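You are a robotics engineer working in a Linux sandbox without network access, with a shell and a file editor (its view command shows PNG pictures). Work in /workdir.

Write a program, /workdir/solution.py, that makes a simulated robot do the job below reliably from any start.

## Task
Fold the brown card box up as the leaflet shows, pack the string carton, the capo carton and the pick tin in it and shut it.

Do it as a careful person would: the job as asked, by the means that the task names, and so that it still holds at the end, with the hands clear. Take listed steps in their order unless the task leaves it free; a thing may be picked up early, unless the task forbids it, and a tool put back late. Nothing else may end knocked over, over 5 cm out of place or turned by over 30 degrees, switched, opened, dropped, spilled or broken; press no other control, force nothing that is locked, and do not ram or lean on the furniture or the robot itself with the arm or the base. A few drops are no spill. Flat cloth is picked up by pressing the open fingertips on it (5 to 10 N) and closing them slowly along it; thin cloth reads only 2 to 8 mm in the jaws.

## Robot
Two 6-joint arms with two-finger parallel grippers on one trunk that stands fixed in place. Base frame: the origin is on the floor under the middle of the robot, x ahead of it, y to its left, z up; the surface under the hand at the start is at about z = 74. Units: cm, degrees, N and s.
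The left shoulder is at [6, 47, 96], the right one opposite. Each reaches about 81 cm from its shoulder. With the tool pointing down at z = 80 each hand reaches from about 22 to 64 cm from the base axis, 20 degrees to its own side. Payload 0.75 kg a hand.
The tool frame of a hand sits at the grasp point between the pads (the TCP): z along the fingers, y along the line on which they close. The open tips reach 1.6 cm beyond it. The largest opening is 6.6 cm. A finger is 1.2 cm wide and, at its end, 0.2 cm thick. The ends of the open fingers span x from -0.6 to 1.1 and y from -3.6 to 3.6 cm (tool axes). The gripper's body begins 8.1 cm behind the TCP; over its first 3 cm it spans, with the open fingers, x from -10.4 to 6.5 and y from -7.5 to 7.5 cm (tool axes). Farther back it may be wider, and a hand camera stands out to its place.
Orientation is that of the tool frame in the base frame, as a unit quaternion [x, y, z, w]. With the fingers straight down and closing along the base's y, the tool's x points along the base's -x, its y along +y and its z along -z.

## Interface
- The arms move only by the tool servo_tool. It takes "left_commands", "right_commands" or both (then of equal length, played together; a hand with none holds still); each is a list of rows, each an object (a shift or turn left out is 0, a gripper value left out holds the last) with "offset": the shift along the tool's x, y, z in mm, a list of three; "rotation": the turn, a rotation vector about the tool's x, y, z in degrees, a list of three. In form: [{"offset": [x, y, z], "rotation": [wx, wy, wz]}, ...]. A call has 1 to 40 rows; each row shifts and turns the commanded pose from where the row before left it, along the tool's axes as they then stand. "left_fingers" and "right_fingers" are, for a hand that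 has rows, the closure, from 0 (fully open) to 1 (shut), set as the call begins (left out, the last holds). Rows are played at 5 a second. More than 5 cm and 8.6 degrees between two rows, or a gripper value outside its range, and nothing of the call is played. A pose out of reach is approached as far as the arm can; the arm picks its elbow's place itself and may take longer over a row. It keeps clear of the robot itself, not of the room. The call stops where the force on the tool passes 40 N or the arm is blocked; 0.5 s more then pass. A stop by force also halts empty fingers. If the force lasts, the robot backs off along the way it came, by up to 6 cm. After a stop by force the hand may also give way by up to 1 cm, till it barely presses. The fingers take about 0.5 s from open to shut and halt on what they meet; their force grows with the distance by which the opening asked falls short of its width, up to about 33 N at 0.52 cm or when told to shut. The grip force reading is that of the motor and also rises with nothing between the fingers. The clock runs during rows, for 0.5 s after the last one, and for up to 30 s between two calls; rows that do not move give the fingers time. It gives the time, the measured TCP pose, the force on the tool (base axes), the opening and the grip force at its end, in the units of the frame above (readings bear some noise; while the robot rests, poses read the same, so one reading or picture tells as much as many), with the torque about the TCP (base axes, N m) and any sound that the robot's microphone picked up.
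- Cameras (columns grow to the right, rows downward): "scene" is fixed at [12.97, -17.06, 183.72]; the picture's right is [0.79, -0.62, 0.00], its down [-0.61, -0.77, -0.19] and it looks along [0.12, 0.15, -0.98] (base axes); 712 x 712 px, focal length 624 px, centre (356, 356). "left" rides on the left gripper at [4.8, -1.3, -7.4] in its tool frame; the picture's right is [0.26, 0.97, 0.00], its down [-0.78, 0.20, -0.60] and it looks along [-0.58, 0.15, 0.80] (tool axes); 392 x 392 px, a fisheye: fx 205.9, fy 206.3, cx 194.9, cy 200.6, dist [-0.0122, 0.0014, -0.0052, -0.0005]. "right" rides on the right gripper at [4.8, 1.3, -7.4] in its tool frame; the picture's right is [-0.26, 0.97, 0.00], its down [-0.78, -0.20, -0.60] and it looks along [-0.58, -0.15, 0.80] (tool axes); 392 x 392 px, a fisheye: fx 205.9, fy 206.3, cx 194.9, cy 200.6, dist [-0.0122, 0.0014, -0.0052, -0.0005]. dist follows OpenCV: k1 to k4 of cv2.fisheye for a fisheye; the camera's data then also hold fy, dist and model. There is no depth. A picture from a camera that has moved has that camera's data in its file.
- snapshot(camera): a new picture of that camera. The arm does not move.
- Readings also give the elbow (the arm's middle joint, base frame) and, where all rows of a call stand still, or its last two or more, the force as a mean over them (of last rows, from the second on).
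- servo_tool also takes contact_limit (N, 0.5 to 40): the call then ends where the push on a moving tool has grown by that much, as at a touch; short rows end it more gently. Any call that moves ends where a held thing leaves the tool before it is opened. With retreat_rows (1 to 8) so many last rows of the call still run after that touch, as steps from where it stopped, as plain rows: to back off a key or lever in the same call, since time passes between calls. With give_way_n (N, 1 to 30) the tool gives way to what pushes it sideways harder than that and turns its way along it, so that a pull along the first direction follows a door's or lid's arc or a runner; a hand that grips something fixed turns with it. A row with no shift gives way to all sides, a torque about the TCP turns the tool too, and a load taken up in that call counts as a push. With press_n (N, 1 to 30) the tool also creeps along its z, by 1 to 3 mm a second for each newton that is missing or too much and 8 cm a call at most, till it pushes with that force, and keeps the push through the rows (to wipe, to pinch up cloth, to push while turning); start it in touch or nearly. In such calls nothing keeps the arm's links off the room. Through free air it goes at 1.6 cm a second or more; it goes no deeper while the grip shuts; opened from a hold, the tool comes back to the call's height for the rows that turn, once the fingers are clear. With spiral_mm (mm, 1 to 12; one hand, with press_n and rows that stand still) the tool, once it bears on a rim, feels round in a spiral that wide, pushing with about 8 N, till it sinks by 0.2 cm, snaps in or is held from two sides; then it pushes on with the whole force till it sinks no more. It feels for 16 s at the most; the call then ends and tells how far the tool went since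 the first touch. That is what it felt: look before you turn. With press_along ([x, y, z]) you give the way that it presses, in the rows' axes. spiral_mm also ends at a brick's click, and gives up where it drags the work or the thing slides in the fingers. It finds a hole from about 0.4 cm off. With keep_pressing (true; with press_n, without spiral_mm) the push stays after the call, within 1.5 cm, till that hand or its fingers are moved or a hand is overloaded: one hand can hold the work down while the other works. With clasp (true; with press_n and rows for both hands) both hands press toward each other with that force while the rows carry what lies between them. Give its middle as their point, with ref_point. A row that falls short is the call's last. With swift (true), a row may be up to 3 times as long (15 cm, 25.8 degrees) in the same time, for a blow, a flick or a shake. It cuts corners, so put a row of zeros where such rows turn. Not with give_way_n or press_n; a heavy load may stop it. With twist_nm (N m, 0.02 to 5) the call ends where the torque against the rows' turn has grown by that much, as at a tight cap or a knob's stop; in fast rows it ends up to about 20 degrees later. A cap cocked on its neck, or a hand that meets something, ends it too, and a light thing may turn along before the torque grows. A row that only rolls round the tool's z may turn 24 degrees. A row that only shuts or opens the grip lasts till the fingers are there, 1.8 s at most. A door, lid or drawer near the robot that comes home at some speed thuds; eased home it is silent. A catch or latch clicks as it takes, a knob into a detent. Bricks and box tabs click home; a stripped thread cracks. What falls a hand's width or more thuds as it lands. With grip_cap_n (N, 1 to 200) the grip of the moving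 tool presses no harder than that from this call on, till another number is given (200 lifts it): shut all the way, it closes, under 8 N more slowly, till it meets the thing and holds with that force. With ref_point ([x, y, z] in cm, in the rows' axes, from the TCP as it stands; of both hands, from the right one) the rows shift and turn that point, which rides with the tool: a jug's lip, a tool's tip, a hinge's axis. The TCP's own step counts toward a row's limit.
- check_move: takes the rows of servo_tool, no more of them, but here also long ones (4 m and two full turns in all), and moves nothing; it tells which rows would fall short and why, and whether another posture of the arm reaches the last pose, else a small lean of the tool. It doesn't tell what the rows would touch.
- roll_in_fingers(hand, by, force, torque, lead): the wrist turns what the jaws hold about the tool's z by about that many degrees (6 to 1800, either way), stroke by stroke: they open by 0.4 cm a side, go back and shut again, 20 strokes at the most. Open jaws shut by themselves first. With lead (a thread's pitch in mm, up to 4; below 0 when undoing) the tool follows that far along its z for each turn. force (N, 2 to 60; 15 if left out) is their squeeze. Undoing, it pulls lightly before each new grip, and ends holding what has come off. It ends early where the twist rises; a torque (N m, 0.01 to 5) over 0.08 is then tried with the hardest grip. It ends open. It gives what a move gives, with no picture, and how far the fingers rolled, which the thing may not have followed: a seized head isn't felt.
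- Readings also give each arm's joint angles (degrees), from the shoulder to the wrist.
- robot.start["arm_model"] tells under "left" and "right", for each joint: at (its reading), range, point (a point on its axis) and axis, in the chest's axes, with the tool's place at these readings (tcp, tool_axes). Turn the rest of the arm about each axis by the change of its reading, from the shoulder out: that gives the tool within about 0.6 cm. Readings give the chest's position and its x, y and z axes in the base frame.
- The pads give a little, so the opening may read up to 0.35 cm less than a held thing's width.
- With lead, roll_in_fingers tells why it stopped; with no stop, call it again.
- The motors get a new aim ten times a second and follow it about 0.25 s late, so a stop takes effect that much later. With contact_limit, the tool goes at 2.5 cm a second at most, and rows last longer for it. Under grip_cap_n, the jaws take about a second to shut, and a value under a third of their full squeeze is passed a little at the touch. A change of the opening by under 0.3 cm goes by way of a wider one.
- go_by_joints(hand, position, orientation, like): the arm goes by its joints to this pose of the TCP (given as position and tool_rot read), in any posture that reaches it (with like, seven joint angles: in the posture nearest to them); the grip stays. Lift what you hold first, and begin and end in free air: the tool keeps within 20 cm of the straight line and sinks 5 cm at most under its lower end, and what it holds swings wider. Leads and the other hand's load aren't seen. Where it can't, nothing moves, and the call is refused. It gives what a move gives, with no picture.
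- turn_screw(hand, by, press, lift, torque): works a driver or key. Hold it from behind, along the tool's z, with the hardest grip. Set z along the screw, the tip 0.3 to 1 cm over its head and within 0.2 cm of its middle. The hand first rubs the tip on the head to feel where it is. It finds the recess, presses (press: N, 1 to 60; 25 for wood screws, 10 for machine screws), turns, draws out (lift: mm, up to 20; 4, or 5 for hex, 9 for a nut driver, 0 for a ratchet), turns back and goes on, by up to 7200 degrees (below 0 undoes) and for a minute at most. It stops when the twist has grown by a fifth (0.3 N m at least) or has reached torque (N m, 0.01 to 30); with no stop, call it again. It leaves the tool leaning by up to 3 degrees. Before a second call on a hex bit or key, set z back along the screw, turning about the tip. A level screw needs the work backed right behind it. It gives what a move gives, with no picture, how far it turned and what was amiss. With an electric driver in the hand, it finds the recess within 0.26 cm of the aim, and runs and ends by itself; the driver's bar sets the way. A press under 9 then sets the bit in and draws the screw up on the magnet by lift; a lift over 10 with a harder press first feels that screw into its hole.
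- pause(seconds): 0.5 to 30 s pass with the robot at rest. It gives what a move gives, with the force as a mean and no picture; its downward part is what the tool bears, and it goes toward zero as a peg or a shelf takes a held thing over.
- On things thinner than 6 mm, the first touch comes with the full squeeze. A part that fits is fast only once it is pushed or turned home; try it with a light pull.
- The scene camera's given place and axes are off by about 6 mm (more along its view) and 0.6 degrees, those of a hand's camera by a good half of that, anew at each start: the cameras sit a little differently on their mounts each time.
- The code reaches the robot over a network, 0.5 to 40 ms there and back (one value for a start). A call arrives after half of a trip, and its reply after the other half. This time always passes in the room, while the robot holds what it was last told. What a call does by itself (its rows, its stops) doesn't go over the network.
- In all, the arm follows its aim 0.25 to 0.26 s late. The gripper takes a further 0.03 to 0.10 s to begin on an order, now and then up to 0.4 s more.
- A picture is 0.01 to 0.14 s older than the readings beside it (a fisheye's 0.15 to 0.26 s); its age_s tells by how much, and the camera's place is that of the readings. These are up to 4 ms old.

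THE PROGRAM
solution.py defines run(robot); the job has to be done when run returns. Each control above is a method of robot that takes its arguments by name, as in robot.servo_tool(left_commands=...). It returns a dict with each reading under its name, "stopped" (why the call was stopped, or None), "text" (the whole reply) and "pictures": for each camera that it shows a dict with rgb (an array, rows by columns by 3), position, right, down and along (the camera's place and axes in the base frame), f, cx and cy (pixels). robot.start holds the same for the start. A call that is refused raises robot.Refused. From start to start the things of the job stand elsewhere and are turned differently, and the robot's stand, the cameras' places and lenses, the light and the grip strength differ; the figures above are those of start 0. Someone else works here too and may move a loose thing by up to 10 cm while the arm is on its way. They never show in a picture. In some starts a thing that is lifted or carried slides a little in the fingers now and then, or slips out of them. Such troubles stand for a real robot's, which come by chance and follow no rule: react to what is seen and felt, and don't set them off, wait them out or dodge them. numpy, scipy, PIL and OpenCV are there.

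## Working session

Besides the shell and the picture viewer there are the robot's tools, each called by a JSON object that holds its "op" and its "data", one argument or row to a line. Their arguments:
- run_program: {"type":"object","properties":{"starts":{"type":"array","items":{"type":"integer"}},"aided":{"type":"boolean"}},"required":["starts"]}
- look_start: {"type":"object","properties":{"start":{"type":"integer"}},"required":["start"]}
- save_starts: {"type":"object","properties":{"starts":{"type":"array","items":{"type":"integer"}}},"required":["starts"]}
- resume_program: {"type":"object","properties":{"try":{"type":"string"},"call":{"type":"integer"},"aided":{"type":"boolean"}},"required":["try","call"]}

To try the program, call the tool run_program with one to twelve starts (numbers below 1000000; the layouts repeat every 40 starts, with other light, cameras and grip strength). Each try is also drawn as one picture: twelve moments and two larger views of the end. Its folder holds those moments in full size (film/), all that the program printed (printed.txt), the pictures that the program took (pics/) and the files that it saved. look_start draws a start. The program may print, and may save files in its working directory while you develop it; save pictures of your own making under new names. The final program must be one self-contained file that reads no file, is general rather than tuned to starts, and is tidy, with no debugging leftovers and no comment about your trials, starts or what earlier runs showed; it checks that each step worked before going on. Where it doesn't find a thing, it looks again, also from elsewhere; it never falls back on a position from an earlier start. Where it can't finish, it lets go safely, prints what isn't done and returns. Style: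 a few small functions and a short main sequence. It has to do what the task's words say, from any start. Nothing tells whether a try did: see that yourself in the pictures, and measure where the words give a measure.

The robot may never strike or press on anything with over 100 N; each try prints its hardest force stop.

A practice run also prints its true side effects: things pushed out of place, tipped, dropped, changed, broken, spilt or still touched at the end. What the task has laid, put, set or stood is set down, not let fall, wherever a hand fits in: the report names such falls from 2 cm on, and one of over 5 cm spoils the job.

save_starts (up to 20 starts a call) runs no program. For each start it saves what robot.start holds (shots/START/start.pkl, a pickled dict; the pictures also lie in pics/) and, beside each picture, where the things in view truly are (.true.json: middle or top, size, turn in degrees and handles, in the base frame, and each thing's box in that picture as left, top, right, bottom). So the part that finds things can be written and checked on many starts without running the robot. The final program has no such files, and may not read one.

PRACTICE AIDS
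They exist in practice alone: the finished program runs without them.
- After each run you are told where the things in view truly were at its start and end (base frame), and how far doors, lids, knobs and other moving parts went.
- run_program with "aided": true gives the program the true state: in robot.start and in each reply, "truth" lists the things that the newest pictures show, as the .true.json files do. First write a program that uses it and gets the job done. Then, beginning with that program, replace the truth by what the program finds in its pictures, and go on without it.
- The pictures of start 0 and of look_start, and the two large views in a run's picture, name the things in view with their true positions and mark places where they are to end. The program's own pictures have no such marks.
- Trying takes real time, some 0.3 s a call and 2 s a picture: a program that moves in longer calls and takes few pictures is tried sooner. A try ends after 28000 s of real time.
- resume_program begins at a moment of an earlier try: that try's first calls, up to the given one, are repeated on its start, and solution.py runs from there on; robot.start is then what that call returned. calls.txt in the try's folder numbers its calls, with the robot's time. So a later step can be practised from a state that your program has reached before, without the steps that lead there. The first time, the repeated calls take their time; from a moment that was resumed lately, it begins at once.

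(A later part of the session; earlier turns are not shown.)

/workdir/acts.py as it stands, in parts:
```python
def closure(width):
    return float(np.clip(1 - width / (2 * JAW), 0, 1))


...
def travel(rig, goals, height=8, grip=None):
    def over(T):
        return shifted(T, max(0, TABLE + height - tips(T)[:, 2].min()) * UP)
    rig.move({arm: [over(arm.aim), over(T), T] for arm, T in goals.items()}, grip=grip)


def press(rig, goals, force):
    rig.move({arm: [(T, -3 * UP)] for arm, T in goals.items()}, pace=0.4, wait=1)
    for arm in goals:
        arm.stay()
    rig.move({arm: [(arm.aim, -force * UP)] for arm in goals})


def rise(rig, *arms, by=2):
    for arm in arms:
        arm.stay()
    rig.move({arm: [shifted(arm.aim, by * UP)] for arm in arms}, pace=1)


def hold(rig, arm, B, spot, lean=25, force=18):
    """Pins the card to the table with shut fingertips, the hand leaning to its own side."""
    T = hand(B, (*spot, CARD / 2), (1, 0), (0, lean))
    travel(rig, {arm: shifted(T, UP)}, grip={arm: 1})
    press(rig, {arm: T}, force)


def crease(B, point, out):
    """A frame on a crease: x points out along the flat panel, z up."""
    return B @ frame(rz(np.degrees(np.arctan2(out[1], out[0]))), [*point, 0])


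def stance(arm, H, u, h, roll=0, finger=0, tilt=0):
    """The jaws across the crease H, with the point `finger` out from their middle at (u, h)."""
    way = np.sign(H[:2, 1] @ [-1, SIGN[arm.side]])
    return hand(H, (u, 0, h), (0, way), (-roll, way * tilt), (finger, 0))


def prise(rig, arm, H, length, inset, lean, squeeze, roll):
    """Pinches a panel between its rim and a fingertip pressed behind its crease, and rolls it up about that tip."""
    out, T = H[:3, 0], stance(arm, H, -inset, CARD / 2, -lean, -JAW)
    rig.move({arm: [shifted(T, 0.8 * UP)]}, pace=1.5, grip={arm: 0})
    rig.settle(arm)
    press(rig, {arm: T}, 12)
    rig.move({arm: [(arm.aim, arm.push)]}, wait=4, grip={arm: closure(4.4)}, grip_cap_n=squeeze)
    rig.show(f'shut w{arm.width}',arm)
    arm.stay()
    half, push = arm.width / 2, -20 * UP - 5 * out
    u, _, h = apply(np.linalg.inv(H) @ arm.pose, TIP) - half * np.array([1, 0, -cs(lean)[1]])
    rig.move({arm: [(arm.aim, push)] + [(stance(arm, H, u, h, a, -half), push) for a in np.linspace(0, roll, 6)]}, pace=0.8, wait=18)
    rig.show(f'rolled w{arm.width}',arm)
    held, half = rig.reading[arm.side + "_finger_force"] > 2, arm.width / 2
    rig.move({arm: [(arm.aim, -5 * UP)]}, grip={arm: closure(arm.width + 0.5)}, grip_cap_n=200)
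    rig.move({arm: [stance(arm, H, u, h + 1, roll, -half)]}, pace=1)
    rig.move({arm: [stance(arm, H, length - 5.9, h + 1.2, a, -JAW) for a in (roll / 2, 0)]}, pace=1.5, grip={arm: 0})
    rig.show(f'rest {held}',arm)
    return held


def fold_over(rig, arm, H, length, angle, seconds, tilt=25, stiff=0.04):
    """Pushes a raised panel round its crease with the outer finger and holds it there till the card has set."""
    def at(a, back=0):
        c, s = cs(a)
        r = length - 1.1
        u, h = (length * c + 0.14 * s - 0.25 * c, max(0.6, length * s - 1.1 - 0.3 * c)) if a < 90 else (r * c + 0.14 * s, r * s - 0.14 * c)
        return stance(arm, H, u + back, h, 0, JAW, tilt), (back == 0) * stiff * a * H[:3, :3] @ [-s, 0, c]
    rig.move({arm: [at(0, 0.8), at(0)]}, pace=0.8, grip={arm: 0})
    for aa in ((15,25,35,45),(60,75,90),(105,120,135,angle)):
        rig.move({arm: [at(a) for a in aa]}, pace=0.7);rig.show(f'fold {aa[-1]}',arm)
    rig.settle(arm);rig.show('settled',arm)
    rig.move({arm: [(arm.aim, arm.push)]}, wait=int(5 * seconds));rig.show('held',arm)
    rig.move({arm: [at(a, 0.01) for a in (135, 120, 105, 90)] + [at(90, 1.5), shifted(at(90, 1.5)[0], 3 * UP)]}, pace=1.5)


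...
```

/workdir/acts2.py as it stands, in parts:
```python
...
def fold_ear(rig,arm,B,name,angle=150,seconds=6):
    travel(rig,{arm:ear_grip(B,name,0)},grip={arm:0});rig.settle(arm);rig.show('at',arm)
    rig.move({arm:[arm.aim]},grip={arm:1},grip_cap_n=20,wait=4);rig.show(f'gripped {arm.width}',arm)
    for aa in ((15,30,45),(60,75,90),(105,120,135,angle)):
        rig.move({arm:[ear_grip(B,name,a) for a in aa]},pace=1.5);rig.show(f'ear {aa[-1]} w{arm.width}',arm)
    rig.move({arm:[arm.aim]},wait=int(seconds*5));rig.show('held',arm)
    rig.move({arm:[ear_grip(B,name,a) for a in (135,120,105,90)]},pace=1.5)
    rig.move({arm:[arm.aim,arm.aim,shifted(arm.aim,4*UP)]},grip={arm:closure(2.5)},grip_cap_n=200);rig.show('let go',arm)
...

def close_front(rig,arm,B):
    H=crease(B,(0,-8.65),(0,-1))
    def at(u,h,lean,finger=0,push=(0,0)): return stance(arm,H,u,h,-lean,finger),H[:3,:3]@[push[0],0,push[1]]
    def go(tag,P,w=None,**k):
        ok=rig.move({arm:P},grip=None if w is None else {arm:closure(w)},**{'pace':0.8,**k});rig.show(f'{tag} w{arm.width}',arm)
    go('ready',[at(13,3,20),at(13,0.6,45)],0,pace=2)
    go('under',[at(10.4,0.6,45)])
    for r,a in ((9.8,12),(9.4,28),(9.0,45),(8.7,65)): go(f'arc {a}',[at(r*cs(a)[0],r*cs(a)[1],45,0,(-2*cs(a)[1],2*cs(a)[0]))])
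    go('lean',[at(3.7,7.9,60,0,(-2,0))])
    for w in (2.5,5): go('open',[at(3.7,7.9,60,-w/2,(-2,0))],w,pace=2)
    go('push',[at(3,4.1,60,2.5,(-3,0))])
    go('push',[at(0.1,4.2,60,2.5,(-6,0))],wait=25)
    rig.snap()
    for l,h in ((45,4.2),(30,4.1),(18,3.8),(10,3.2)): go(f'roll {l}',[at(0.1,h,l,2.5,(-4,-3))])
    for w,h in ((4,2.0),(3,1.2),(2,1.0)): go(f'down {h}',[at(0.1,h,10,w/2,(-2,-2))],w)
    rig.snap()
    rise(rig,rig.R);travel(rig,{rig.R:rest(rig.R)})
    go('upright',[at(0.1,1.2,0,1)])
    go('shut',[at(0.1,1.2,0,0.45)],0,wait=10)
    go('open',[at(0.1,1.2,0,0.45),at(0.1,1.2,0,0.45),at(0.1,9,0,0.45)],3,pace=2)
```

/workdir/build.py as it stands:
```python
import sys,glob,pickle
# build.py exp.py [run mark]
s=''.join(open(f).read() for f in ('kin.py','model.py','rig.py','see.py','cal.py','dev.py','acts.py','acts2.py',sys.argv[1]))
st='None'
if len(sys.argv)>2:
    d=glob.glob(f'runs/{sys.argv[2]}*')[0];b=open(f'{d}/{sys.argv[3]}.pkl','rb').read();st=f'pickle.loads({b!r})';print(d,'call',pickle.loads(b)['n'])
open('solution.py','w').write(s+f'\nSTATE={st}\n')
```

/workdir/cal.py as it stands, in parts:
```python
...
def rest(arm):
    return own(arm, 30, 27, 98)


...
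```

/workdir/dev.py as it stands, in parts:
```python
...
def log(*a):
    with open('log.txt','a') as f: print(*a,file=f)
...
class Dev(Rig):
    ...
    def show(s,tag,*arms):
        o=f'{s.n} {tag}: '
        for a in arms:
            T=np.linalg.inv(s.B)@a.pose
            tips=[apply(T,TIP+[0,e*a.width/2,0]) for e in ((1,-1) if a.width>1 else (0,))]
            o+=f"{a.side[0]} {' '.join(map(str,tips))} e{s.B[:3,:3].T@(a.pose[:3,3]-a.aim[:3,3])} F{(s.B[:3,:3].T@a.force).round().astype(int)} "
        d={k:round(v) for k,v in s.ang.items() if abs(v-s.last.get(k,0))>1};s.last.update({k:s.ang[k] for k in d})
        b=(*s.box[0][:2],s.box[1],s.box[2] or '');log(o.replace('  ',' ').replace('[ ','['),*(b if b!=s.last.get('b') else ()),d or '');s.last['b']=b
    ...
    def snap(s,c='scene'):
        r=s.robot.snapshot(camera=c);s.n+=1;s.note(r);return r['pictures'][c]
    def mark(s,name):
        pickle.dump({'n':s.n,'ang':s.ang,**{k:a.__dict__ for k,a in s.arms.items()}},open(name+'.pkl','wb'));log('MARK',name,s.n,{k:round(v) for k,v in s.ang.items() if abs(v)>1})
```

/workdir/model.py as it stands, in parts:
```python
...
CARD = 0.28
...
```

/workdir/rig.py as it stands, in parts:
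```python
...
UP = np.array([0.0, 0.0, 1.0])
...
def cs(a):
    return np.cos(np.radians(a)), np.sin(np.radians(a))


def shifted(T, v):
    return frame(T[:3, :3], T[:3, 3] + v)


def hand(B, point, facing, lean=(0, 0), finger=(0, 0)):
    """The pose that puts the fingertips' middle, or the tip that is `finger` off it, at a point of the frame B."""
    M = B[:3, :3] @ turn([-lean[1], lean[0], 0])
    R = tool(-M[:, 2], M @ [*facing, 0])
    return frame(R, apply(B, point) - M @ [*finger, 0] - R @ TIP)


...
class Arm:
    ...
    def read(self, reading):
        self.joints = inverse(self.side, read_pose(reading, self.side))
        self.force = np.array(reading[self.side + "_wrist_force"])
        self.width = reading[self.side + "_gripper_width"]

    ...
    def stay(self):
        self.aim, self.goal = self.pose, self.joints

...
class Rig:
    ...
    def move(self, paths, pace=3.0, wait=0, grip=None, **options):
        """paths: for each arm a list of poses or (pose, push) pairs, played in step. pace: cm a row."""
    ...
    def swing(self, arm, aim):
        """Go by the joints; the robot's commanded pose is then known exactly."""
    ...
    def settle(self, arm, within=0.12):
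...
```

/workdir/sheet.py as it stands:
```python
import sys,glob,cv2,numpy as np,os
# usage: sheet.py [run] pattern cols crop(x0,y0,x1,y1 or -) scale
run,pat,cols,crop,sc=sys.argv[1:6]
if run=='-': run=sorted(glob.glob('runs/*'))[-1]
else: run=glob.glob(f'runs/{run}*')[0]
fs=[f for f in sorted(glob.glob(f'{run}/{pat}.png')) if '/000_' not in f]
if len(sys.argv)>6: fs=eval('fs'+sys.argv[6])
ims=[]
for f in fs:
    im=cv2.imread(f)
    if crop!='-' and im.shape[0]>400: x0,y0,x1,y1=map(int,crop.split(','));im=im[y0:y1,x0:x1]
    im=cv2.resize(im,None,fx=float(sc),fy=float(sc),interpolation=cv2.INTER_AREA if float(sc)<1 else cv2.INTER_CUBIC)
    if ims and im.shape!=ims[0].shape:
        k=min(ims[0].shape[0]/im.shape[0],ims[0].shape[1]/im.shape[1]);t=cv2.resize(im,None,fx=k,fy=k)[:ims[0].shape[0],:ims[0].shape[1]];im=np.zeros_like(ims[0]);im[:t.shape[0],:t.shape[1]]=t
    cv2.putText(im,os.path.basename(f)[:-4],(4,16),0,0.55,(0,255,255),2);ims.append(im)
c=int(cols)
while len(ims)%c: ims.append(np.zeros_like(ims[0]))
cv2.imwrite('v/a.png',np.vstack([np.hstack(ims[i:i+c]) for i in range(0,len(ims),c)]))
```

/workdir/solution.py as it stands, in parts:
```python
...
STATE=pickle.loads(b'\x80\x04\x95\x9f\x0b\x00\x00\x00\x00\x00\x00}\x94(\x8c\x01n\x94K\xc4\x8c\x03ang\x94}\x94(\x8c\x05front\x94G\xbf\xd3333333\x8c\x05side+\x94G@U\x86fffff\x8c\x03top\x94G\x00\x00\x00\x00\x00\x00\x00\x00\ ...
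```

View /workdir/v/a.png

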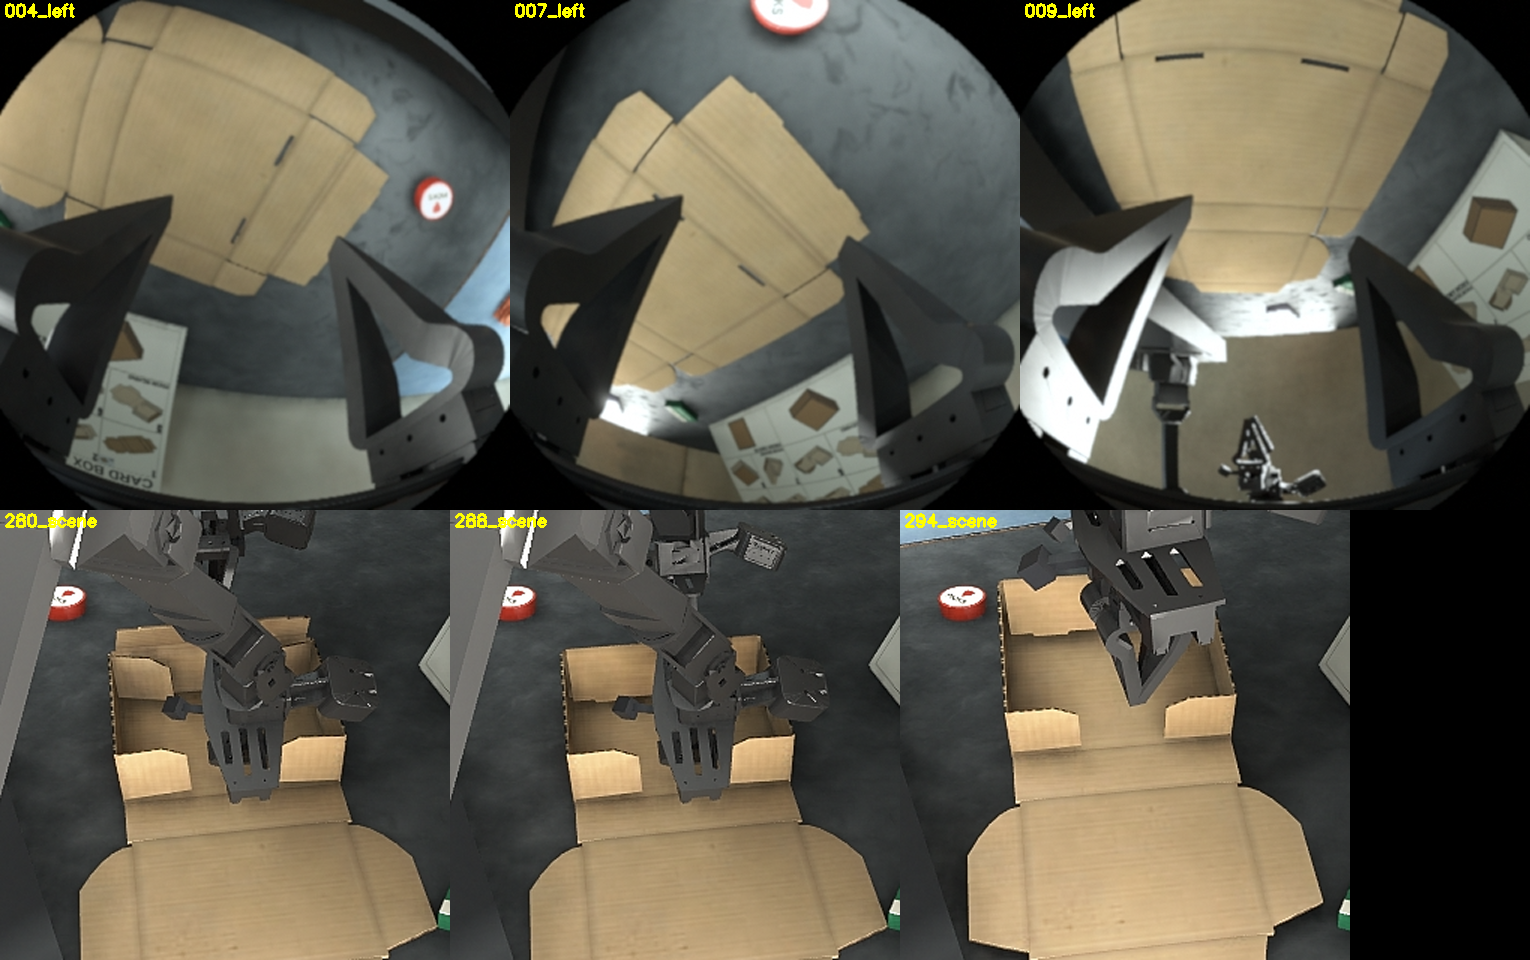

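```bash
cd /workdir && python3 - <<'E'
s=open('acts2.py').read()
s=s[:s.index('def close_front')]+'''def close_front(rig,arm,B):
    H=crease(B,(0,-8.65),(0,-1))
    def at(u,h,lean,finger=0,push=(0,0)): return stance(arm,H,u,h,-lean,finger),H[:3,:3]@[push[0],0,push[1]]
    def go(tag,P,w=None,**k):
        ok=rig.move({arm:P},grip=None if w is None else {arm:closure(w)},**{'pace':0.8,**k});rig.show(f'{tag} w{arm.width} f{rig.reading[arm.side+"_finger_force"]}',arm)
    go('ready',[at(13,3,20),at(13,0.5,45)],0,pace=2)
    go('under',[at(10.8,0.4,45)])
    for r,a in ((10.3,12),(9.7,28),(9.0,45),(8.6,65)): go(f'arc {a}',[at(r*cs(a)[0],r*cs(a)[1],45,0,(-2*cs(a)[1],2*cs(a)[0]))])
    go('lean',[at(3.7,7.9,60,0,(-2,0))])
    for w in (2.5,5): go('open',[at(3.7,7.9,60,-w/2,(-2,0))],w,pace=2)
    go('push',[at(3,4.1,60,2.5,(-2,0))])
    go('push',[at(0.45,4.2,60,2.5,(-3,0))],wait=5)
    for l,h in ((45,4.2),(30,4.1),(18,3.8),(10,3.2)): go(f'roll {l}',[at(0.4,h,l,2.5,(-3,-2))])
    for w,h,l in ((4.5,2.4,6),(3.5,2.0,3),(2.5,2.0,0),(1.6,2.0,0)): go(f'down {h}',[at(0.3,h,l,w/2,(-3,-1))],w)
    go('shut',[at(0.2,2.0,0,0.45,(-2,0))],0,wait=6,grip_cap_n=12)
    for h,f in ((1.7,8),(1.4,14),(1.1,18)): go('seat',[at(0.2,h,0,0.45,(-1,-f))],wait=2)
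    go('firm',[at(0.2,1.1,0,0.45,(-1,-18))],0,wait=6,grip_cap_n=25)
    go('open',[at(0.2,1.5,0,0.45)]*3,3,pace=2,grip_cap_n=200)
    go('up',[at(0.2,9,0,0.45)],pace=2)
'''
open('acts2.py','w').write(s)
E
cat > e18.py <<'E'
def run(robot):
    g=Dev(robot,STATE);L,R=g.L,g.R;g.snap();g.show('start',L,R)
    close_front(g,L,g.B);g.snap()
    g.mark('front')
E
python3 build.py e18.py 032 lifted
```

```text
runs/032_start32 call 223
```

{"op": "resume_program", "data": {
  "try": "032_start32",
  "call": 223,
  "aided": true
}}

```text
start 32: the program ran to its end; ended at 486 s after 28 calls; force stops 1, the hardest at 40 N; side effects: none; picture: runs/033_start32/film.png
truly, at the start (base frame, cm): brown card box middle [35.5, 6.3, 74.1], turned 168.0 degrees; string carton middle [36.6, -40.9, 74.8], turned -72.0 degrees; brown card box inside top [35.5, 6.1, 74.3], turned 168.0 degrees; capo carton middle [50.9, -27.3, 74.8], turned -43.0 degrees; pick tin middle [30.6, 34.7, 74.8], turned -61.0 degrees; brown card box front wall middle [37.8, 17.4, 74.1], turned to -0.0 degrees (shut 90.0, open 0.0); brown card box right side middle [23.5, 8.8, 74.1], turned to 0.0 degrees (shut 90.0, open 0.0); brown card box wall top middle [38.4, 20.3, 74.1], turned to -0.0 degrees (shut 90.0, open 0.0); brown card box right front ear middle [25.8, 19.8, 74.1], turned to -0.0 degrees (shut 90.0, open 0.0); brown card box back wall middle [33.2, -4.8, 74.1], turned to -0.0 degrees (shut 90.0, open 0.0); brown card box left side middle [47.6, 3.8, 74.1], turned to 0.0 degrees (shut 90.0, open 0.0); brown card box inner wall middle [39.0, 23.2, 74.1], turned to -0.0 degrees (shut 90.0, open 0.0); brown card box lid middle [31.0, -15.4, 74.1], turned to 0.0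 degrees (shut 90.0, open 0.0); brown card box left front ear middle [49.8, 14.8, 74.1], turned to -0.0 degrees (shut 90.0, open 0.0); brown card box right lid wing middle [19.9, -13.5, 74.1], turned to 0.0 degrees (shut 90.0, open 0.0); brown card box right back ear middle [21.2, -2.3, 74.1], turned to 0.0 degrees (shut 90.0, open 0.0)
truly, at the end (base frame, cm): brown card box middle [38.9, 4.2, 74.2], turned 168.0 degrees; string carton middle [36.6, -40.9, 74.8], turned -72.0 degrees; brown card box inside top [38.8, 4.0, 74.3], turned 168.0 degrees; capo carton middle [51.1, -27.3, 74.8], turned -44.0 degrees; pick tin middle [30.6, 34.7, 74.8], turned -61.0 degrees; brown card box wall top middle [40.6, 12.4, 79.6], turned to 71.4 degrees (shut 90.0, open 0.0); brown card box back wall middle [36.5, -6.9, 74.2], turned to -0.0 degrees (shut 90.0, open 0.0); brown card box left back ear middle [43.8, -5.4, 76.9], turned to 89.5 degrees (shut 90.0, open 0.0); brown card box inner wall middle [40.5, 12.0, 77.1], turned to 107.4 degrees (shut 90.0, open 0.0); brown card box front wall middle [40.7, 12.7, 76.8], turned to 89.8 degrees (shut 90.0, open 0.0); brown card box right back ear middle [30.5, -2.5, 76.9], turned to 89.6 degrees (shut 90.0, open 0.0); brown card box left front ear middle [47.2, 11.0, 76.9], turned to 89.6 degrees (shut 90.0, open 0.0); brown card box left side middle [48.4, 2.2, 76.8], turned to 88.4 degrees (shut 90.0, open 0.0); brown card box right front ear middle [34.0, 13.8, 76.9], turned to 89.6 degrees (shut 90.0, open 0.0); brown card box right side middle [29.4, 6.2, 76.8], turned to 88.5 degrees (shut 90.0, open 0.0); brown card box lid middle [34.3, -17.4, 74.1], turned to 0.0 degrees (shut 90.0, open 0.0)
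truly, parts that move: brown card box front wall turns from 90 (shut) to 0 (open) degrees: -0 at the start, -0.3 to 90.7 on the way, 89.8 at the end; brown card box right side turns from 90 (shut) to 0 (open) degrees: 0 at the start, 0 to 88.5 on the way, 88.5 at the end; brown card box wall top turns from 90 (shut) to 0 (open) degrees: -0 at the start, -0 to 72.3 on the way, 71.4 at the end; brown card box right front ear turns from 90 (shut) to 0 (open) degrees: -0 at the start, -0 to 95.2 on the way, 89.6 at the end; brown card box back wall turns from 90 (shut) to 0 (open) degrees: -0 at the start, -0.2 to 0.2 on the way, -0 at the end; brown card box left side turns from 90 (shut) to 0 (open) degrees: 0 at the start, 0 to 88.4 on the way, 88.4 at the end; brown card box inner wall turns from 90 (shut) to 0 (open) degrees: -0 at the start, -0 to 110.6 on the way, 107.4 at the end; brown card box lid turns from 90 (shut) to 0 (open) degrees: 0 at the start, -0.2 to 0.1 on the way, 0 at the end
```

```bash
cd /workdir && ./L
```

```text
224 start: l [0.52 -22.87  2.14] [0.49 -16.67  4.42] e[-0.06 0.03 0.27] F[-6 2 -3] r [-0.01 4.6  0.08] e[-0.11 -0.41 -0.07] F[6 12 29]  39.1 4.2 168.0  {'side+': 86, 'top': 2, 'fear+': 87, 'side-': 86, 'inner': 11, 'fear
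225 ready w0.0 f16.0: l [-0.02 -21.7  0.41] e[-0.02 -0.04 -0.08] F[7 1 3]  
226 under w0.0 f15.9: l [-0.15 -19.53  0.27] e[-0.13 -0.17 -0.12] F[4 -2 3]  39.1 4.3 168.0  
227 arc 12 w0.0 f15.6: l [-0.17 -19.02  2.14] e[-0.14 -0.39 0.01] F[-7 -3 -4]  {'front': 5, 'top': 7, 'inner': 18}
228 arc 28 w0.0 f15.8: l [-0.21 -17.68  4.49] e[-0.18 -0.57 -0.07] F[-5 -3 -6]  {'front': 13, 'top': 13, 'inner': 26}
229 arc 45 w0.0 f15.6: l [-0.36 -15.45  6.35] e[-0.33 -0.53 -0.01] F[1 -5 -4]  {'front': 26, 'top': 16, 'inner': 31}
230 arc 65 w0.0 f15.2: l [-0.19 -12.22  7.85] e[-0.16 -0.03 0.07] F[0 -2 -4]  {'front': 57, 'top': 11, 'inner': 23}
231 lean w0.0 f15.5: l [0.03 -12.18  7.92] e[0.04 0.08 0.03] F[0 -1 3]  {'front': 58, 'top': 9, 'inner': 21}
232 open w2.48 f0.1: l [0.03 -13.28  5.94] [0.03 -12.05  8.09] e[0.05 0.21 0.19] F[1 -2 3]  {'front': 60}
233 open w5.03 f0.0: l [0.17 -14.47  3.69] [0.16 -11.95  8.05] e[0.19 0.29 0.13] F[6 -2 4]  {'inner': 20}
234 push w4.99 f0.0: l [0.06 -11.52  4.04] [0.06 -9.  8.35] e[0.08 0.05 -0.06] F[1 -2 -4]  {'front': 81, 'fear+': 88}
235 push w4.98 f0.0: l [-0.14 -9.17 4.08] [-0.13 -6.65 8.38] e[-0.11 -0.15 -0.13] F[8 -7 4]  {'front': 90, 'top': 14, 'fear+': 90, 'inner': 26, 'fear-': 90}
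236 roll 45 w4.98 f0.1: l [-0.24 -9.11 4.17] [-0.25 -5.61 7.7 ] e[-0.22 -0.18 -0.04] F[2 -5 -2]  {'top': 27, 'fear+': 93, 'inner': 32, 'fear-': 93}
237 roll 30 w5.02 f0.0: l [-0.31 -8.99 4.12] [-0.33 -4.66 6.66] e[-0.29 -0.05 0.04] F[2 -6 -1]  {'top': 45}
238 roll 18 w5.02 f0.4: l [-0.23 -8.94 3.97] [-0.29 -4.18 5.55] e[-0.33 -0.02 0.18] F[7 -9 6]  39.2 4.3 168.0  {'top': 60}
239 roll 10 w5.02 f0.7: l [-0.27 -8.94 3.54] [-0.3 -4.  4.45] e[-0.36 -0.02 0.36] F[7 -8 6]  {'top': 69, 'fear+': 95, 'inner': 37, 'fear-': 95}
240 down 2.4 w4.6 f2.4: l [-0.34 -8.96 3.09] [-0.39 -4.38 3.59] e[-0.42 -0.09 0.71] F[8 -10  9]  {'top': 67, 'inner': 51}
  ! 241 stopped in row 1 (left hand): the held thing left the tool; the commanded pose is now the measured one
241 down 2.0 w3.86 f0.7: l [-0.38 -9.11 2.62] [-0.42 -5.26 2.82] e[0. 0. 0.] F[-2 1 1]  {'front': 87, 'fear+': 89, 'side-': 87, 'inner': 68, 'fear-': 89}
  ! 242 stopped in row 2 (left hand): the held thing left the tool; the commanded pose is now the measured one
242 down 2.0 w2.63 f2.2: l [-0.32 -8.94 2.4 ] [-0.35 -6.31 2.41] e[0. 0. 0.] F[-2 2 1]  39.2 4.3 167.0  {'front': 90, 'side+': 88, 'top': 70, 'inner': 82}
243 down 2.0 w1.62 f4.1: l [-0.25 -9.01 2.33] [-0.26 -7.39 2.36] e[-0.41 0.  0.35] F[-10  5  0]  39.2 4.1 167.0  {'top': 72, 'inner': 95}
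244 shut w0.9 f11.1: l [-0.25 -8.45 2.32] e[-0.12 0.05 0.32] F[-6 5 -2]  39.0 4.1 168.0  {'top': 69, 'side-': 88, 'inner': 111}
245 seat w0.9 f10.6: l [-0.26 -8.5  1.92] e[-0.12 -0.  0.22] F[0 1 15]  
246 seat w0.91 f11.1: l [-0.2 -8.53 0.87] e[0.03 -0.09 -0.54] F[-2 3 14]  38.9 4.2 168.0  {'top': 72, 'inner': 108}
247 seat w0.91 f11.2: l [-0.11 -8.5  0.19] e[0.15 -0.16 -0.92] F[-4 4 14]  38.9 4.3 168.0  
248 firm w0.85 f19.7: l [-0.1 -8.5  0.16] e[0.16 -0.16 -0.95] F[-5 4 16]  
249 open w3.05 f0.1: l [-0.13 -10.83  1.28] [-0.13 -7.78 1.26] e[0.1 -0.86 -0.24] F[-3 1 -4]  38.9 4.2 168.0  
250 up w3.05 f0.1: l [-0.48 -10.53  8.82] [-0.49 -7.48 8.82] e[-0.24 -0.57 -0.18] F[0 -1 -4]  
MARK front 251 {'front': 90, 'side+': 88, 'top': 71, 'fear+': 90, 'side-': 88, 'inner': 107, 'fear-': 90, 'bear+': 90, 'bear-': 90}
```

```bash
cd /workdir && tail -5 runs/033*/calls.txt | cut -c1-300; cat > e19.py <<'E'
def run(robot):
    g=Dev(robot,STATE);L,R=g.L,g.R;g.snap();g.show('start',L,R)
    log(list(g.reading.keys()))
    for k,t in g.things.items():
        if 'wall' in k or 'inside' in k: log(t)
    H=crease(g.B,(0,-8.65),(0,-1))
    g.move({L:[stance(L,H,-0.35,7,0,0)]},grip={L:1});g.settle(L)
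    for f in (3,10,20):
        g.move({L:[(stance(L,H,-0.35,5.45,0,0),-f*UP)]},pace=0.5,wait=3);g.snap();g.show(f'press {f}',L);log(g.ang['top'],g.ang['inner'],g.reading['text'][-200:])
    rise(g,L);g.snap();g.show('up',L)
    rise(g,R);travel(g,{R:rest(R)})
    g.move({L:[hand(g.B,(0,0,9),(0,1),(0,0))]},grip={L:0});g.snap('left')
    g.move({L:[hand(g.B,(0,-3,8),(0,1),(0,0))]},grip={L:0});g.snap('left')
E
python3 build.py e19.py 033 front
```

```text
247 480.2 s servo_tool
248 482.2 s servo_tool
249 484.1 s servo_tool
250 485.5 s servo_tool
251 485.5 s snapshot
runs/033_start32 call 251
```

{"op": "resume_program", "data": {
  "try": "033_start32",
  "call": 251,
  "aided": true
}}

```text
start 32: the program ran to its end; ended at 508 s after 19 calls; force stops 0; side effects: none; picture: runs/034_start32/film.png
truly, at the start (base frame, cm): brown card box middle [35.5, 6.3, 74.1], turned 168.0 degrees; string carton middle [36.6, -40.9, 74.8], turned -72.0 degrees; brown card box inside top [35.5, 6.1, 74.3], turned 168.0 degrees; capo carton middle [50.9, -27.3, 74.8], turned -43.0 degrees; pick tin middle [30.6, 34.7, 74.8], turned -61.0 degrees; brown card box front wall middle [37.8, 17.4, 74.1], turned to -0.0 degrees (shut 90.0, open 0.0); brown card box right side middle [23.5, 8.8, 74.1], turned to 0.0 degrees (shut 90.0, open 0.0); brown card box wall top middle [38.4, 20.3, 74.1], turned to -0.0 degrees (shut 90.0, open 0.0); brown card box right front ear middle [25.8, 19.8, 74.1], turned to -0.0 degrees (shut 90.0, open 0.0); brown card box back wall middle [33.2, -4.8, 74.1], turned to -0.0 degrees (shut 90.0, open 0.0); brown card box left side middle [47.6, 3.8, 74.1], turned to 0.0 degrees (shut 90.0, open 0.0); brown card box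 inner wall middle [39.0, 23.2, 74.1], turned to -0.0 degrees (shut 90.0, open 0.0); brown card box lid middle [31.0, -15.4, 74.1], turned to 0.0 degrees (shut 90.0, open 0.0); brown card box left front ear middle [49.8, 14.8, 74.1], turned to -0.0 degrees (shut 90.0, open 0.0); brown card box right lid wing middle [19.9, -13.5, 74.1], turned to 0.0 degrees (shut 90.0, open 0.0); brown card box right back ear middle [21.2, -2.3, 74.1], turned to 0.0 degrees (shut 90.0, open 0.0)
truly, at the end (base frame, cm): brown card box middle [39.9, 6.7, 74.1], turned 168.0 degrees; string carton middle [36.6, -40.9, 74.8], turned -72.0 degrees; brown card box inside top [39.8, 6.5, 74.3], turned 168.0 degrees; capo carton middle [51.0, -27.3, 74.8], turned -44.0 degrees; pick tin middle [30.6, 34.7, 74.8], turned -61.0 degrees; brown card box inner wall middle [41.9, 16.3, 80.0], turned to 62.6 degrees (shut 90.0, open 0.0); brown card box wall top middle [42.4, 18.5, 78.5], turned to 41.0 degrees (shut 90.0, open 0.0); brown card box front wall middle [42.1, 16.9, 76.2], turned to 49.0 degrees (shut 90.0, open 0.0); brown card box left front ear middle [48.3, 13.4, 76.9], turned to 88.8 degrees (shut 90.0, open 0.0); brown card box right front ear middle [35.1, 16.3, 76.8], turned to 87.9 degrees (shut 90.0, open 0.0); brown card box right side middle [30.4, 8.7, 76.8], turned to 90.3 degrees (shut 90.0, open 0.0); brown card box left side middle [49.4, 4.6, 76.8], turned to 87.6 degrees (shut 90.0, open 0.0); brown card box left back ear middle [44.8, -2.9, 76.9], turned to 89.1 degrees (shut 90.0, open 0.0); brown card box right back ear middle [31.5, -0.1, 76.8], turned to 89.3 degrees (shut 90.0, open 0.0); brown card box back wall middle [37.5, -4.4, 74.1], turned to -0.0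 degrees (shut 90.0, open 0.0); brown card box lid middle [35.2, -14.9, 74.1], turned to 0.0 degrees (shut 90.0, open 0.0)
truly, parts that move: brown card box front wall turns from 90 (shut) to 0 (open) degrees: -0 at the start, -0 to 90.7 on the way, 49 at the end; brown card box right side turns from 90 (shut) to 0 (open) degrees: 0 at the start, 0 to 90.4 on the way, 90.3 at the end; brown card box wall top turns from 90 (shut) to 0 (open) degrees: -0 at the start, -0 to 72.6 on the way, 41 at the end; brown card box right front ear turns from 90 (shut) to 0 (open) degrees: -0 at the start, -0 to 95.2 on the way, 87.9 at the end; brown card box back wall turns from 90 (shut) to 0 (open) degrees: -0 at the start, -0.2 to 11.8 on the way, -0 at the end; brown card box left side turns from 90 (shut) to 0 (open) degrees: 0 at the start, 0 to 90.1 on the way, 87.6 at the end; brown card box inner wall turns from 90 (shut) to 0 (open) degrees: -0 at the start, -0 to 108.3 on the way, 62.6 at the end; brown card box lid turns from 90 (shut) to 0 (open) degrees: 0 at the start, -0.2 to 0.1 on the way, 0 at the end
```

```bash
cd /workdir && cat runs/034*/log.txt | cut -c1-700; python3 sheet.py - 'pics/*left' 2 - 2
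```

```text
252 start: l [0.14 -8.17 8.82] [0.1 -5.12 8.82] e[-0.24 -0.57 -0.18] F[0 -1 -4] r [0.05 6.87 0.21] e[-0.31 -0.46 0.06] F[0 0 0]  39.9 6.4 168.0 12 {'front': 81, 'side+': 89, 'top': 45, 'fear+': 89, 'back': 12, 'side-': 88, 'inner': 70, 'fear-': 89, 'bear+': 89, 'bear-': 89}
['stopped', 'text', 't', 'left_position', 'left_tool_rot', 'left_wrist_force', 'left_moment', 'left_gripper_width', 'left_finger_force', 'left_joint angles', 'left_elbow', 'right_position', 'right_tool_rot', 'right_wrist_force', 'right_moment', 'right_gripper_width', 'right_finger_force', 'right_joint angles', 'right_elbow', 'chest position', 'chest axes', 'stops so far', 'taken', 'truth', 'pictures', 'arm_model']
{'name': 'brown card box inside', 'top': [39.9, 6.3, 76.0], 'size': [16.6, 13.6], 'yaw': 168.0}
{'name': 'brown card box wall top', 'centre': [41.6, 14.2, 83.2], 'moves': 'turns', 'axis': [0.98, -0.22, 0.0], 'pivot': [41.7, 14.5, 83.0], 'now': 44.6, 'shut_open': [90.0, 0.0]}
{'name': 'brown card box inner wall', 'centre': [41.1, 11.7, 82.2], 'handles': [[40.7, 10.1, 81.4]], 'moves': 'turns', 'axis': [0.98, -0.22, 0.0], 'pivot': [41.6, 14.0, 83.4], 'now': 69.8, 'shut_open': [90.0, 0.0]}
{'name': 'brown card box back wall', 'centre': [37.5, -4.4, 74.1], 'moves': 'turns', 'axis': [-0.98, 0.22, 0.0], 'pivot': [38.1, -1.8, 74.1], 'now': 11.8, 'shut_open': [90.0, 0.0]}
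{'name': 'brown card box front wall', 'centre': [41.7, 14.6, 80.3], 'moves': 'turns', 'axis': [0.98, -0.22, 0.0], 'pivot': [41.8, 14.7, 77.7], 'now': 81.2, 'shut_open': [90.0, 0.0]}
258 press 3: l [0.02 -7.99 5.46] e[0.02 0.09 0.02] F[5 -3 11]  40.0 6.6 168.0  {'front': 48, 'side+': 90, 'top': 46, 'back': 0, 'side-': 90, 'inner': 76}
46.4 75.8 ints allow a turn about the tool's z of: [200.0, -140.0]
chest position: [-0.01, 0.02, 96.0]
chest axes: [[1.0, 0.0, 0.0001], [0.0, 1.0, 0.0], [-0.0001, 0.0, 1.0]]
stops so far: 1, the hardest at 40 N
260 press 10: l [0.01 -7.99 5.44] e[0.01 0.09 -0. ] F[0 0 19]  {'fear-': 91}
46.4 75.8 low a turn about the tool's z of: [200.0, -140.0]
chest position: [-0.03, 0.02, 96.0]
chest axes: [[1.0, 0.0, 0.0003], [0.0, 1.0, 0.0001], [-0.0003, -0.0001, 1.0]]
stops so far: 1, the hardest at 40 N
262 press 20: l [-0.01 -7.98 5.43] e[-0.  0.1 -0.01] F[0 -1 29]  {'fear+': 91, 'fear-': 93}
46.4 75.9 low a turn about the tool's z of: [200.0, -140.0]
chest position: [-0.03, 0.01, 96.0]
chest axes: [[1.0, 0.0, 0.0004], [0.0, 1.0, 0.0001], [-0.0004, -0.0001, 1.0]]
stops so far: 1, the hardest at 40 N
264 up: l [-0.27 -7.79 7.19] e[-0.15 0.11 -0.24] F[-2 1 -4]  39.9 6.7 168.0  {'top': 41, 'fear+': 88, 'side-': 88, 'inner': 63, 'fear-': 89}
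```

View /workdir/v/a.png

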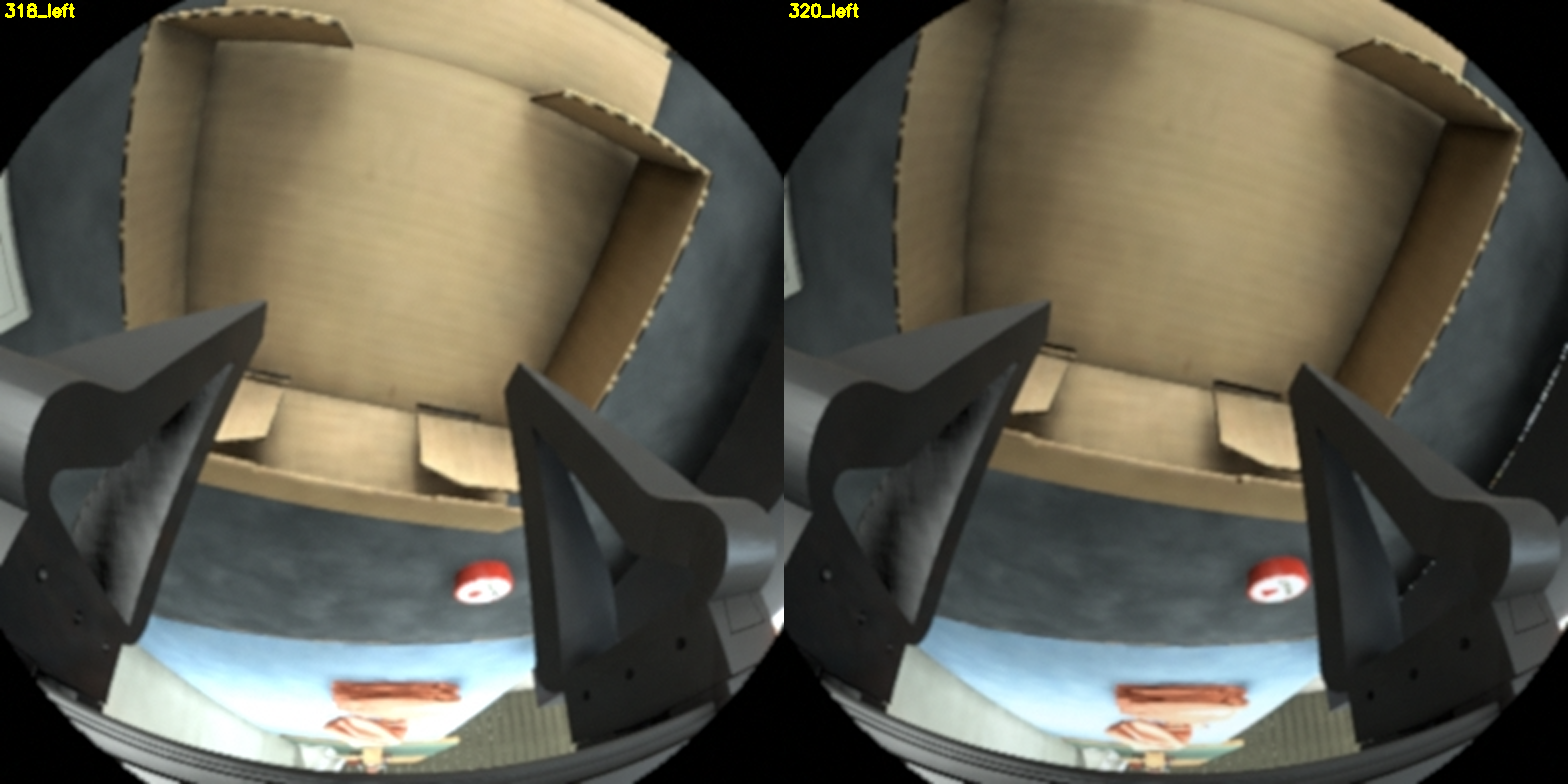

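```bash
cd /workdir
python3 - <<'E'
s=open('acts.py').read()
s=s.replace("grip={arm: closure(arm.width + 0.5)}, grip_cap_n=200)","grip={arm: closure(arm.width + 0.5)})")
s=s.replace("-20 * UP - 5 * out","-18 * UP - 5 * out")
s=s.replace('''    rig.move({arm: [(T, -3 * UP)] for arm, T in goals.items()}, pace=0.4, wait=1)
''','''    rig.move({arm: [(T, -3 * UP)] for arm, T in goals.items()}, pace=0.4, wait=1)
    rig.show('touch',*goals)
''')
s=s.replace('''    press(rig, {arm: T}, force)
''','''    press(rig, {arm: T}, force)
    rig.show('hold',arm)
''')
s=s.replace("def hold(rig, arm, B, spot, lean=25, force=18):","def hold(rig, arm, B, spot, lean=25, force=18, height=CARD/2):").replace("(*spot, CARD / 2), (1, 0), (0, lean))","(*spot, height), (1, 0), (0, lean))")
s=s.replace("(105,120,135,angle)):","[a for a in (105,120,135,150) if a<angle]+[angle]):").replace("for a in (135, 120, 105, 90)]","for a in (150, 135, 120, 105, 90) if a<angle]")
open('acts.py','w').write(s)
s=open('acts2.py').read()
s=s[:s.index("    for w,h,l in ((4.5")]+'''    go('down',[at(0.4,2.2,5,2.5,(-3,-2))])
    go('shut',[at(0.3,2.4,0,0.45,(-2,0))],0,pace=0.45,wait=5,grip_cap_n=12)
    arm.stay()
    for d,f in ((0.5,10),(0.5,14)): go('seat',[(shifted(arm.aim,-d*UP),-f*UP)],wait=1)
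    rig.move({arm:[(arm.aim,-5*UP)]},grip={arm:closure(3)},wait=2)
    rise(rig,arm,by=6);rig.show('up',arm)
    rig.swing(arm,at(-0.4,7,0)[0]);go('over',[at(-0.4,6.5,0)],0);rig.settle(arm)
    for f in (3,8,14): go(f'press {f}',[at(-0.4,5.45,0,0,(0,-f))],wait=2);log(rig.ang['top'],rig.ang['inner'],rig.reading['taken'])
    rise(rig,arm);rig.show('up',arm)
'''
open('acts2.py','w').write(s)
E
cat > e20.py <<'E'
def run(robot):
    g=Dev(robot,STATE);L,R=g.L,g.R;g.snap();g.show('start',L,R)
    H=crease(g.B,(0,-14.62),(0,-1))
    g.swing(L,stance(L,H,2.3,5));g.swing(R,R.aim)
    travel(g, {L: stance(L, H, 2.3, 2)},height=3, grip={L: 0})
    prise(g, L, H, 5.25, 0.15, 2.5, 13, 20)
    H=crease(g.B,(0,-14.62),(0,-1))
    prise(g, L, H, 5.25, 0.15, 0, 7, 38)
    g.move({L:[stance(L,H,6,3,-20)]});g.snap();g.show('off',L)
    hold(g,R,g.B,(0,4.5),lean=28);g.snap()
    g.mark('lifted')
    if g.ang['inner']>8:
        close_front(g,L,g.B);g.snap()
    rise(g,R);g.swing(R,rest(R));g.swing(L,hand(g.B,(0,0,12),(1,0)));g.snap()
    g.mark('front')
E
python3 build.py e20.py 031 ears
```

```text
runs/031_start32 call 196
```

{"op": "resume_program", "data": {
  "try": "031_start32",
  "call": 196,
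  "aided": true
}}

```text
start 32: the program ran to its end; ended at 456 s after 33 calls; force stops 0; side effects: none; picture: runs/035_start32/film.png
truly, at the start (base frame, cm): brown card box middle [35.5, 6.3, 74.1], turned 168.0 degrees; string carton middle [36.6, -40.9, 74.8], turned -72.0 degrees; brown card box inside top [35.5, 6.1, 74.3], turned 168.0 degrees; capo carton middle [50.9, -27.3, 74.8], turned -43.0 degrees; pick tin middle [30.6, 34.7, 74.8], turned -61.0 degrees; brown card box front wall middle [37.8, 17.4, 74.1], turned to -0.0 degrees (shut 90.0, open 0.0); brown card box right side middle [23.5, 8.8, 74.1], turned to 0.0 degrees (shut 90.0, open 0.0); brown card box wall top middle [38.4, 20.3, 74.1], turned to -0.0 degrees (shut 90.0, open 0.0); brown card box right front ear middle [25.8, 19.8, 74.1], turned to -0.0 degrees (shut 90.0, open 0.0); brown card box back wall middle [33.2, -4.8, 74.1], turned to -0.0 degrees (shut 90.0, open 0.0); brown card box left side middle [47.6, 3.8, 74.1], turned to 0.0 degrees (shut 90.0, open 0.0); brown card box inner wall middle [39.0, 23.2, 74.1], turned to -0.0 degrees (shut 90.0, open 0.0); brown card box lid middle [31.0, -15.4, 74.1], turned to 0.0 degrees (shut 90.0, open 0.0); brown card box left front ear middle [49.8, 14.8, 74.1], turned to -0.0 degrees (shut 90.0, open 0.0); brown card box right lid wing middle [19.9, -13.5, 74.1], turned to 0.0 degrees (shut 90.0, open 0.0); brown card box right back ear middle [21.2, -2.3, 74.1], turned to 0.0 degrees (shut 90.0, open 0.0)
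truly, at the end (base frame, cm): brown card box middle [38.5, 3.7, 74.1], turned 168.0 degrees; string carton middle [36.6, -40.9, 74.8], turned -72.0 degrees; brown card box inside top [38.4, 3.5, 74.3], turned 168.0 degrees; capo carton middle [50.9, -27.3, 74.8], turned -43.0 degrees; pick tin middle [30.6, 34.7, 74.8], turned -61.0 degrees; brown card box left side middle [48.1, 1.7, 76.8], turned to 86.0 degrees (shut 90.0, open 0.0); brown card box left back ear middle [43.5, -5.9, 77.0], turned to 89.8 degrees (shut 90.0, open 0.0); brown card box left front ear middle [46.9, 10.5, 77.0], turned to 88.4 degrees (shut 90.0, open 0.0); brown card box right side middle [28.8, 5.7, 76.8], turned to 86.1 degrees (shut 90.0, open 0.0); brown card box right back ear middle [30.0, -3.1, 77.0], turned to 89.9 degrees (shut 90.0, open 0.0); brown card box right front ear middle [33.4, 13.4, 77.0], turned to 87.5 degrees (shut 90.0, open 0.0); brown card box back wall middle [36.1, -7.4, 74.2], turned to 0.0 degrees (shut 90.0, open 0.0); brown card box front wall middle [40.8, 14.8, 74.2], turned to 0.0 degrees (shut 90.0, open 0.0); brown card box wall top middle [41.4, 17.7, 74.2], turned to -0.1 degrees (shut 90.0, open 0.0); brown card box inner wall middle [42.0, 20.6, 74.3], turned to 2.7 degrees (shut 90.0, open 0.0); brown card box lid flap middle [31.8, -28.1, 74.2], turned to 0.0 degrees (shut 90.0, open 0.0)
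truly, parts that move: brown card box front wall turns from 90 (shut) to 0 (open) degrees: -0 at the start, -0.3 to 0.1 on the way, 0 at the end; brown card box right side turns from 90 (shut) to 0 (open) degrees: 0 at the start, 0 to 86.1 on the way, 86.1 at the end; brown card box wall top turns from 90 (shut) to 0 (open) degrees: -0 at the start, -0.1 to 9 on the way, -0.1 at the end; brown card box right front ear turns from 90 (shut) to 0 (open) degrees: -0 at the start, -0 to 87.5 on the way, 87.5 at the end; brown card box back wall turns from 90 (shut) to 0 (open) degrees: -0 at the start, -0 to 0.2 on the way, 0 at the end; brown card box left side turns from 90 (shut) to 0 (open) degrees: 0 at the start, 0 to 86.1 on the way, 86 at the end; brown card box inner wall turns from 90 (shut) to 0 (open) degrees: -0 at the start, -0 to 15.1 on the way, 2.7 at the end; brown card box lid turns from 90 (shut) to 0 (open) degrees: 0 at the start, -0.2 to 0 on the way, -0 at the end
```

```bash
cd /workdir && ./L
```

```text
197 start: l [0.1 -17.14  1.94] e[0.11 -0.13 -0.2 ] F[1 0 -4] r [-0.35 26.42 11.81] [-0.87 28.89 11.8 ] e[-0.11 -0.14 -0.05] F[-4 -5 -2]  38.3 3.3 168.0  {'side+': 86, 'fear+': 88, 'side-': 86, 'fear-': 88, 'bear+': 90, 
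202 touch: l [0.17 -20.99 -0.16] [0.16 -14.36  0.12] e[0.17 0.09 -0.02] F[7 -2 10]  
204 shut w5.4: l [0.2 -19.91 -0.16] [0.18 -14.51  0.1 ] e[-0.03 0.24 -0.01] F[0 0 16]  38.4 3.5 168.0  
205 rolled w5.32: l [0.18 -19.44  1.92] [0.15 -14.43  0.13] e[0.09 0.1 0.01] F[8 -10 25]  {'top': 9, 'inner': 15}
208 rest True: l [-0.07 -20.57  1.29] [-0.07 -13.97  1.28] e[-0.16 -0.02 0. ] F[-8 3 -4]  38.4 3.3 168.0  {'top': 1, 'inner': 1}
213 touch: l [0.06 -21.15  0.15] [0.04 -14.59  0.12] e[-0.05 -0.12 -0.01] F[2 -1 9]  38.5 3.3 168.0  
215 shut w5.24: l [0.04 -19.86  0.11] [0.02 -14.62  0.11] e[-0.01 0.62 -0.02] F[1 1 15]  
216 rolled w4.09: l [0.08 -17.81  2.64] [0.05 -14.55  0.17] e[-0.02 0.49 -0.3 ] F[0 -5 16]  {'inner': 3}
219 rest False: l [-0.2 -20.59  1.47] [-0.18 -14.02  1.45] e[-0.19 -0.03 0.15] F[-8 5 -4]  38.4 3.3 168.0  
221 off: l [-0.2 -23.82  2.14] [-0.16 -17.63  4.36] e[-0.18 -0.09 0.26] F[-7 3 -3]  
223 touch: r [-0.06 4.78 0.17] e[-0.2 -0.15 0.03] F[3 8 8]  38.6 3.7 168.0  
224 hold: r [-0.03 4.73 0.1 ] e[-0.03 -0.17 -0.08] F[5 10 28]  38.7 3.8 168.0  
MARK lifted 225 {'side+': 86, 'fear+': 88, 'side-': 86, 'inner': 3, 'fear-': 88, 'bear+': 90, 'bear-': 90}
MARK front 229 {'side+': 86, 'fear+': 88, 'side-': 86, 'inner': 3, 'fear-': 88, 'bear+': 90, 'bear-': 90}
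```

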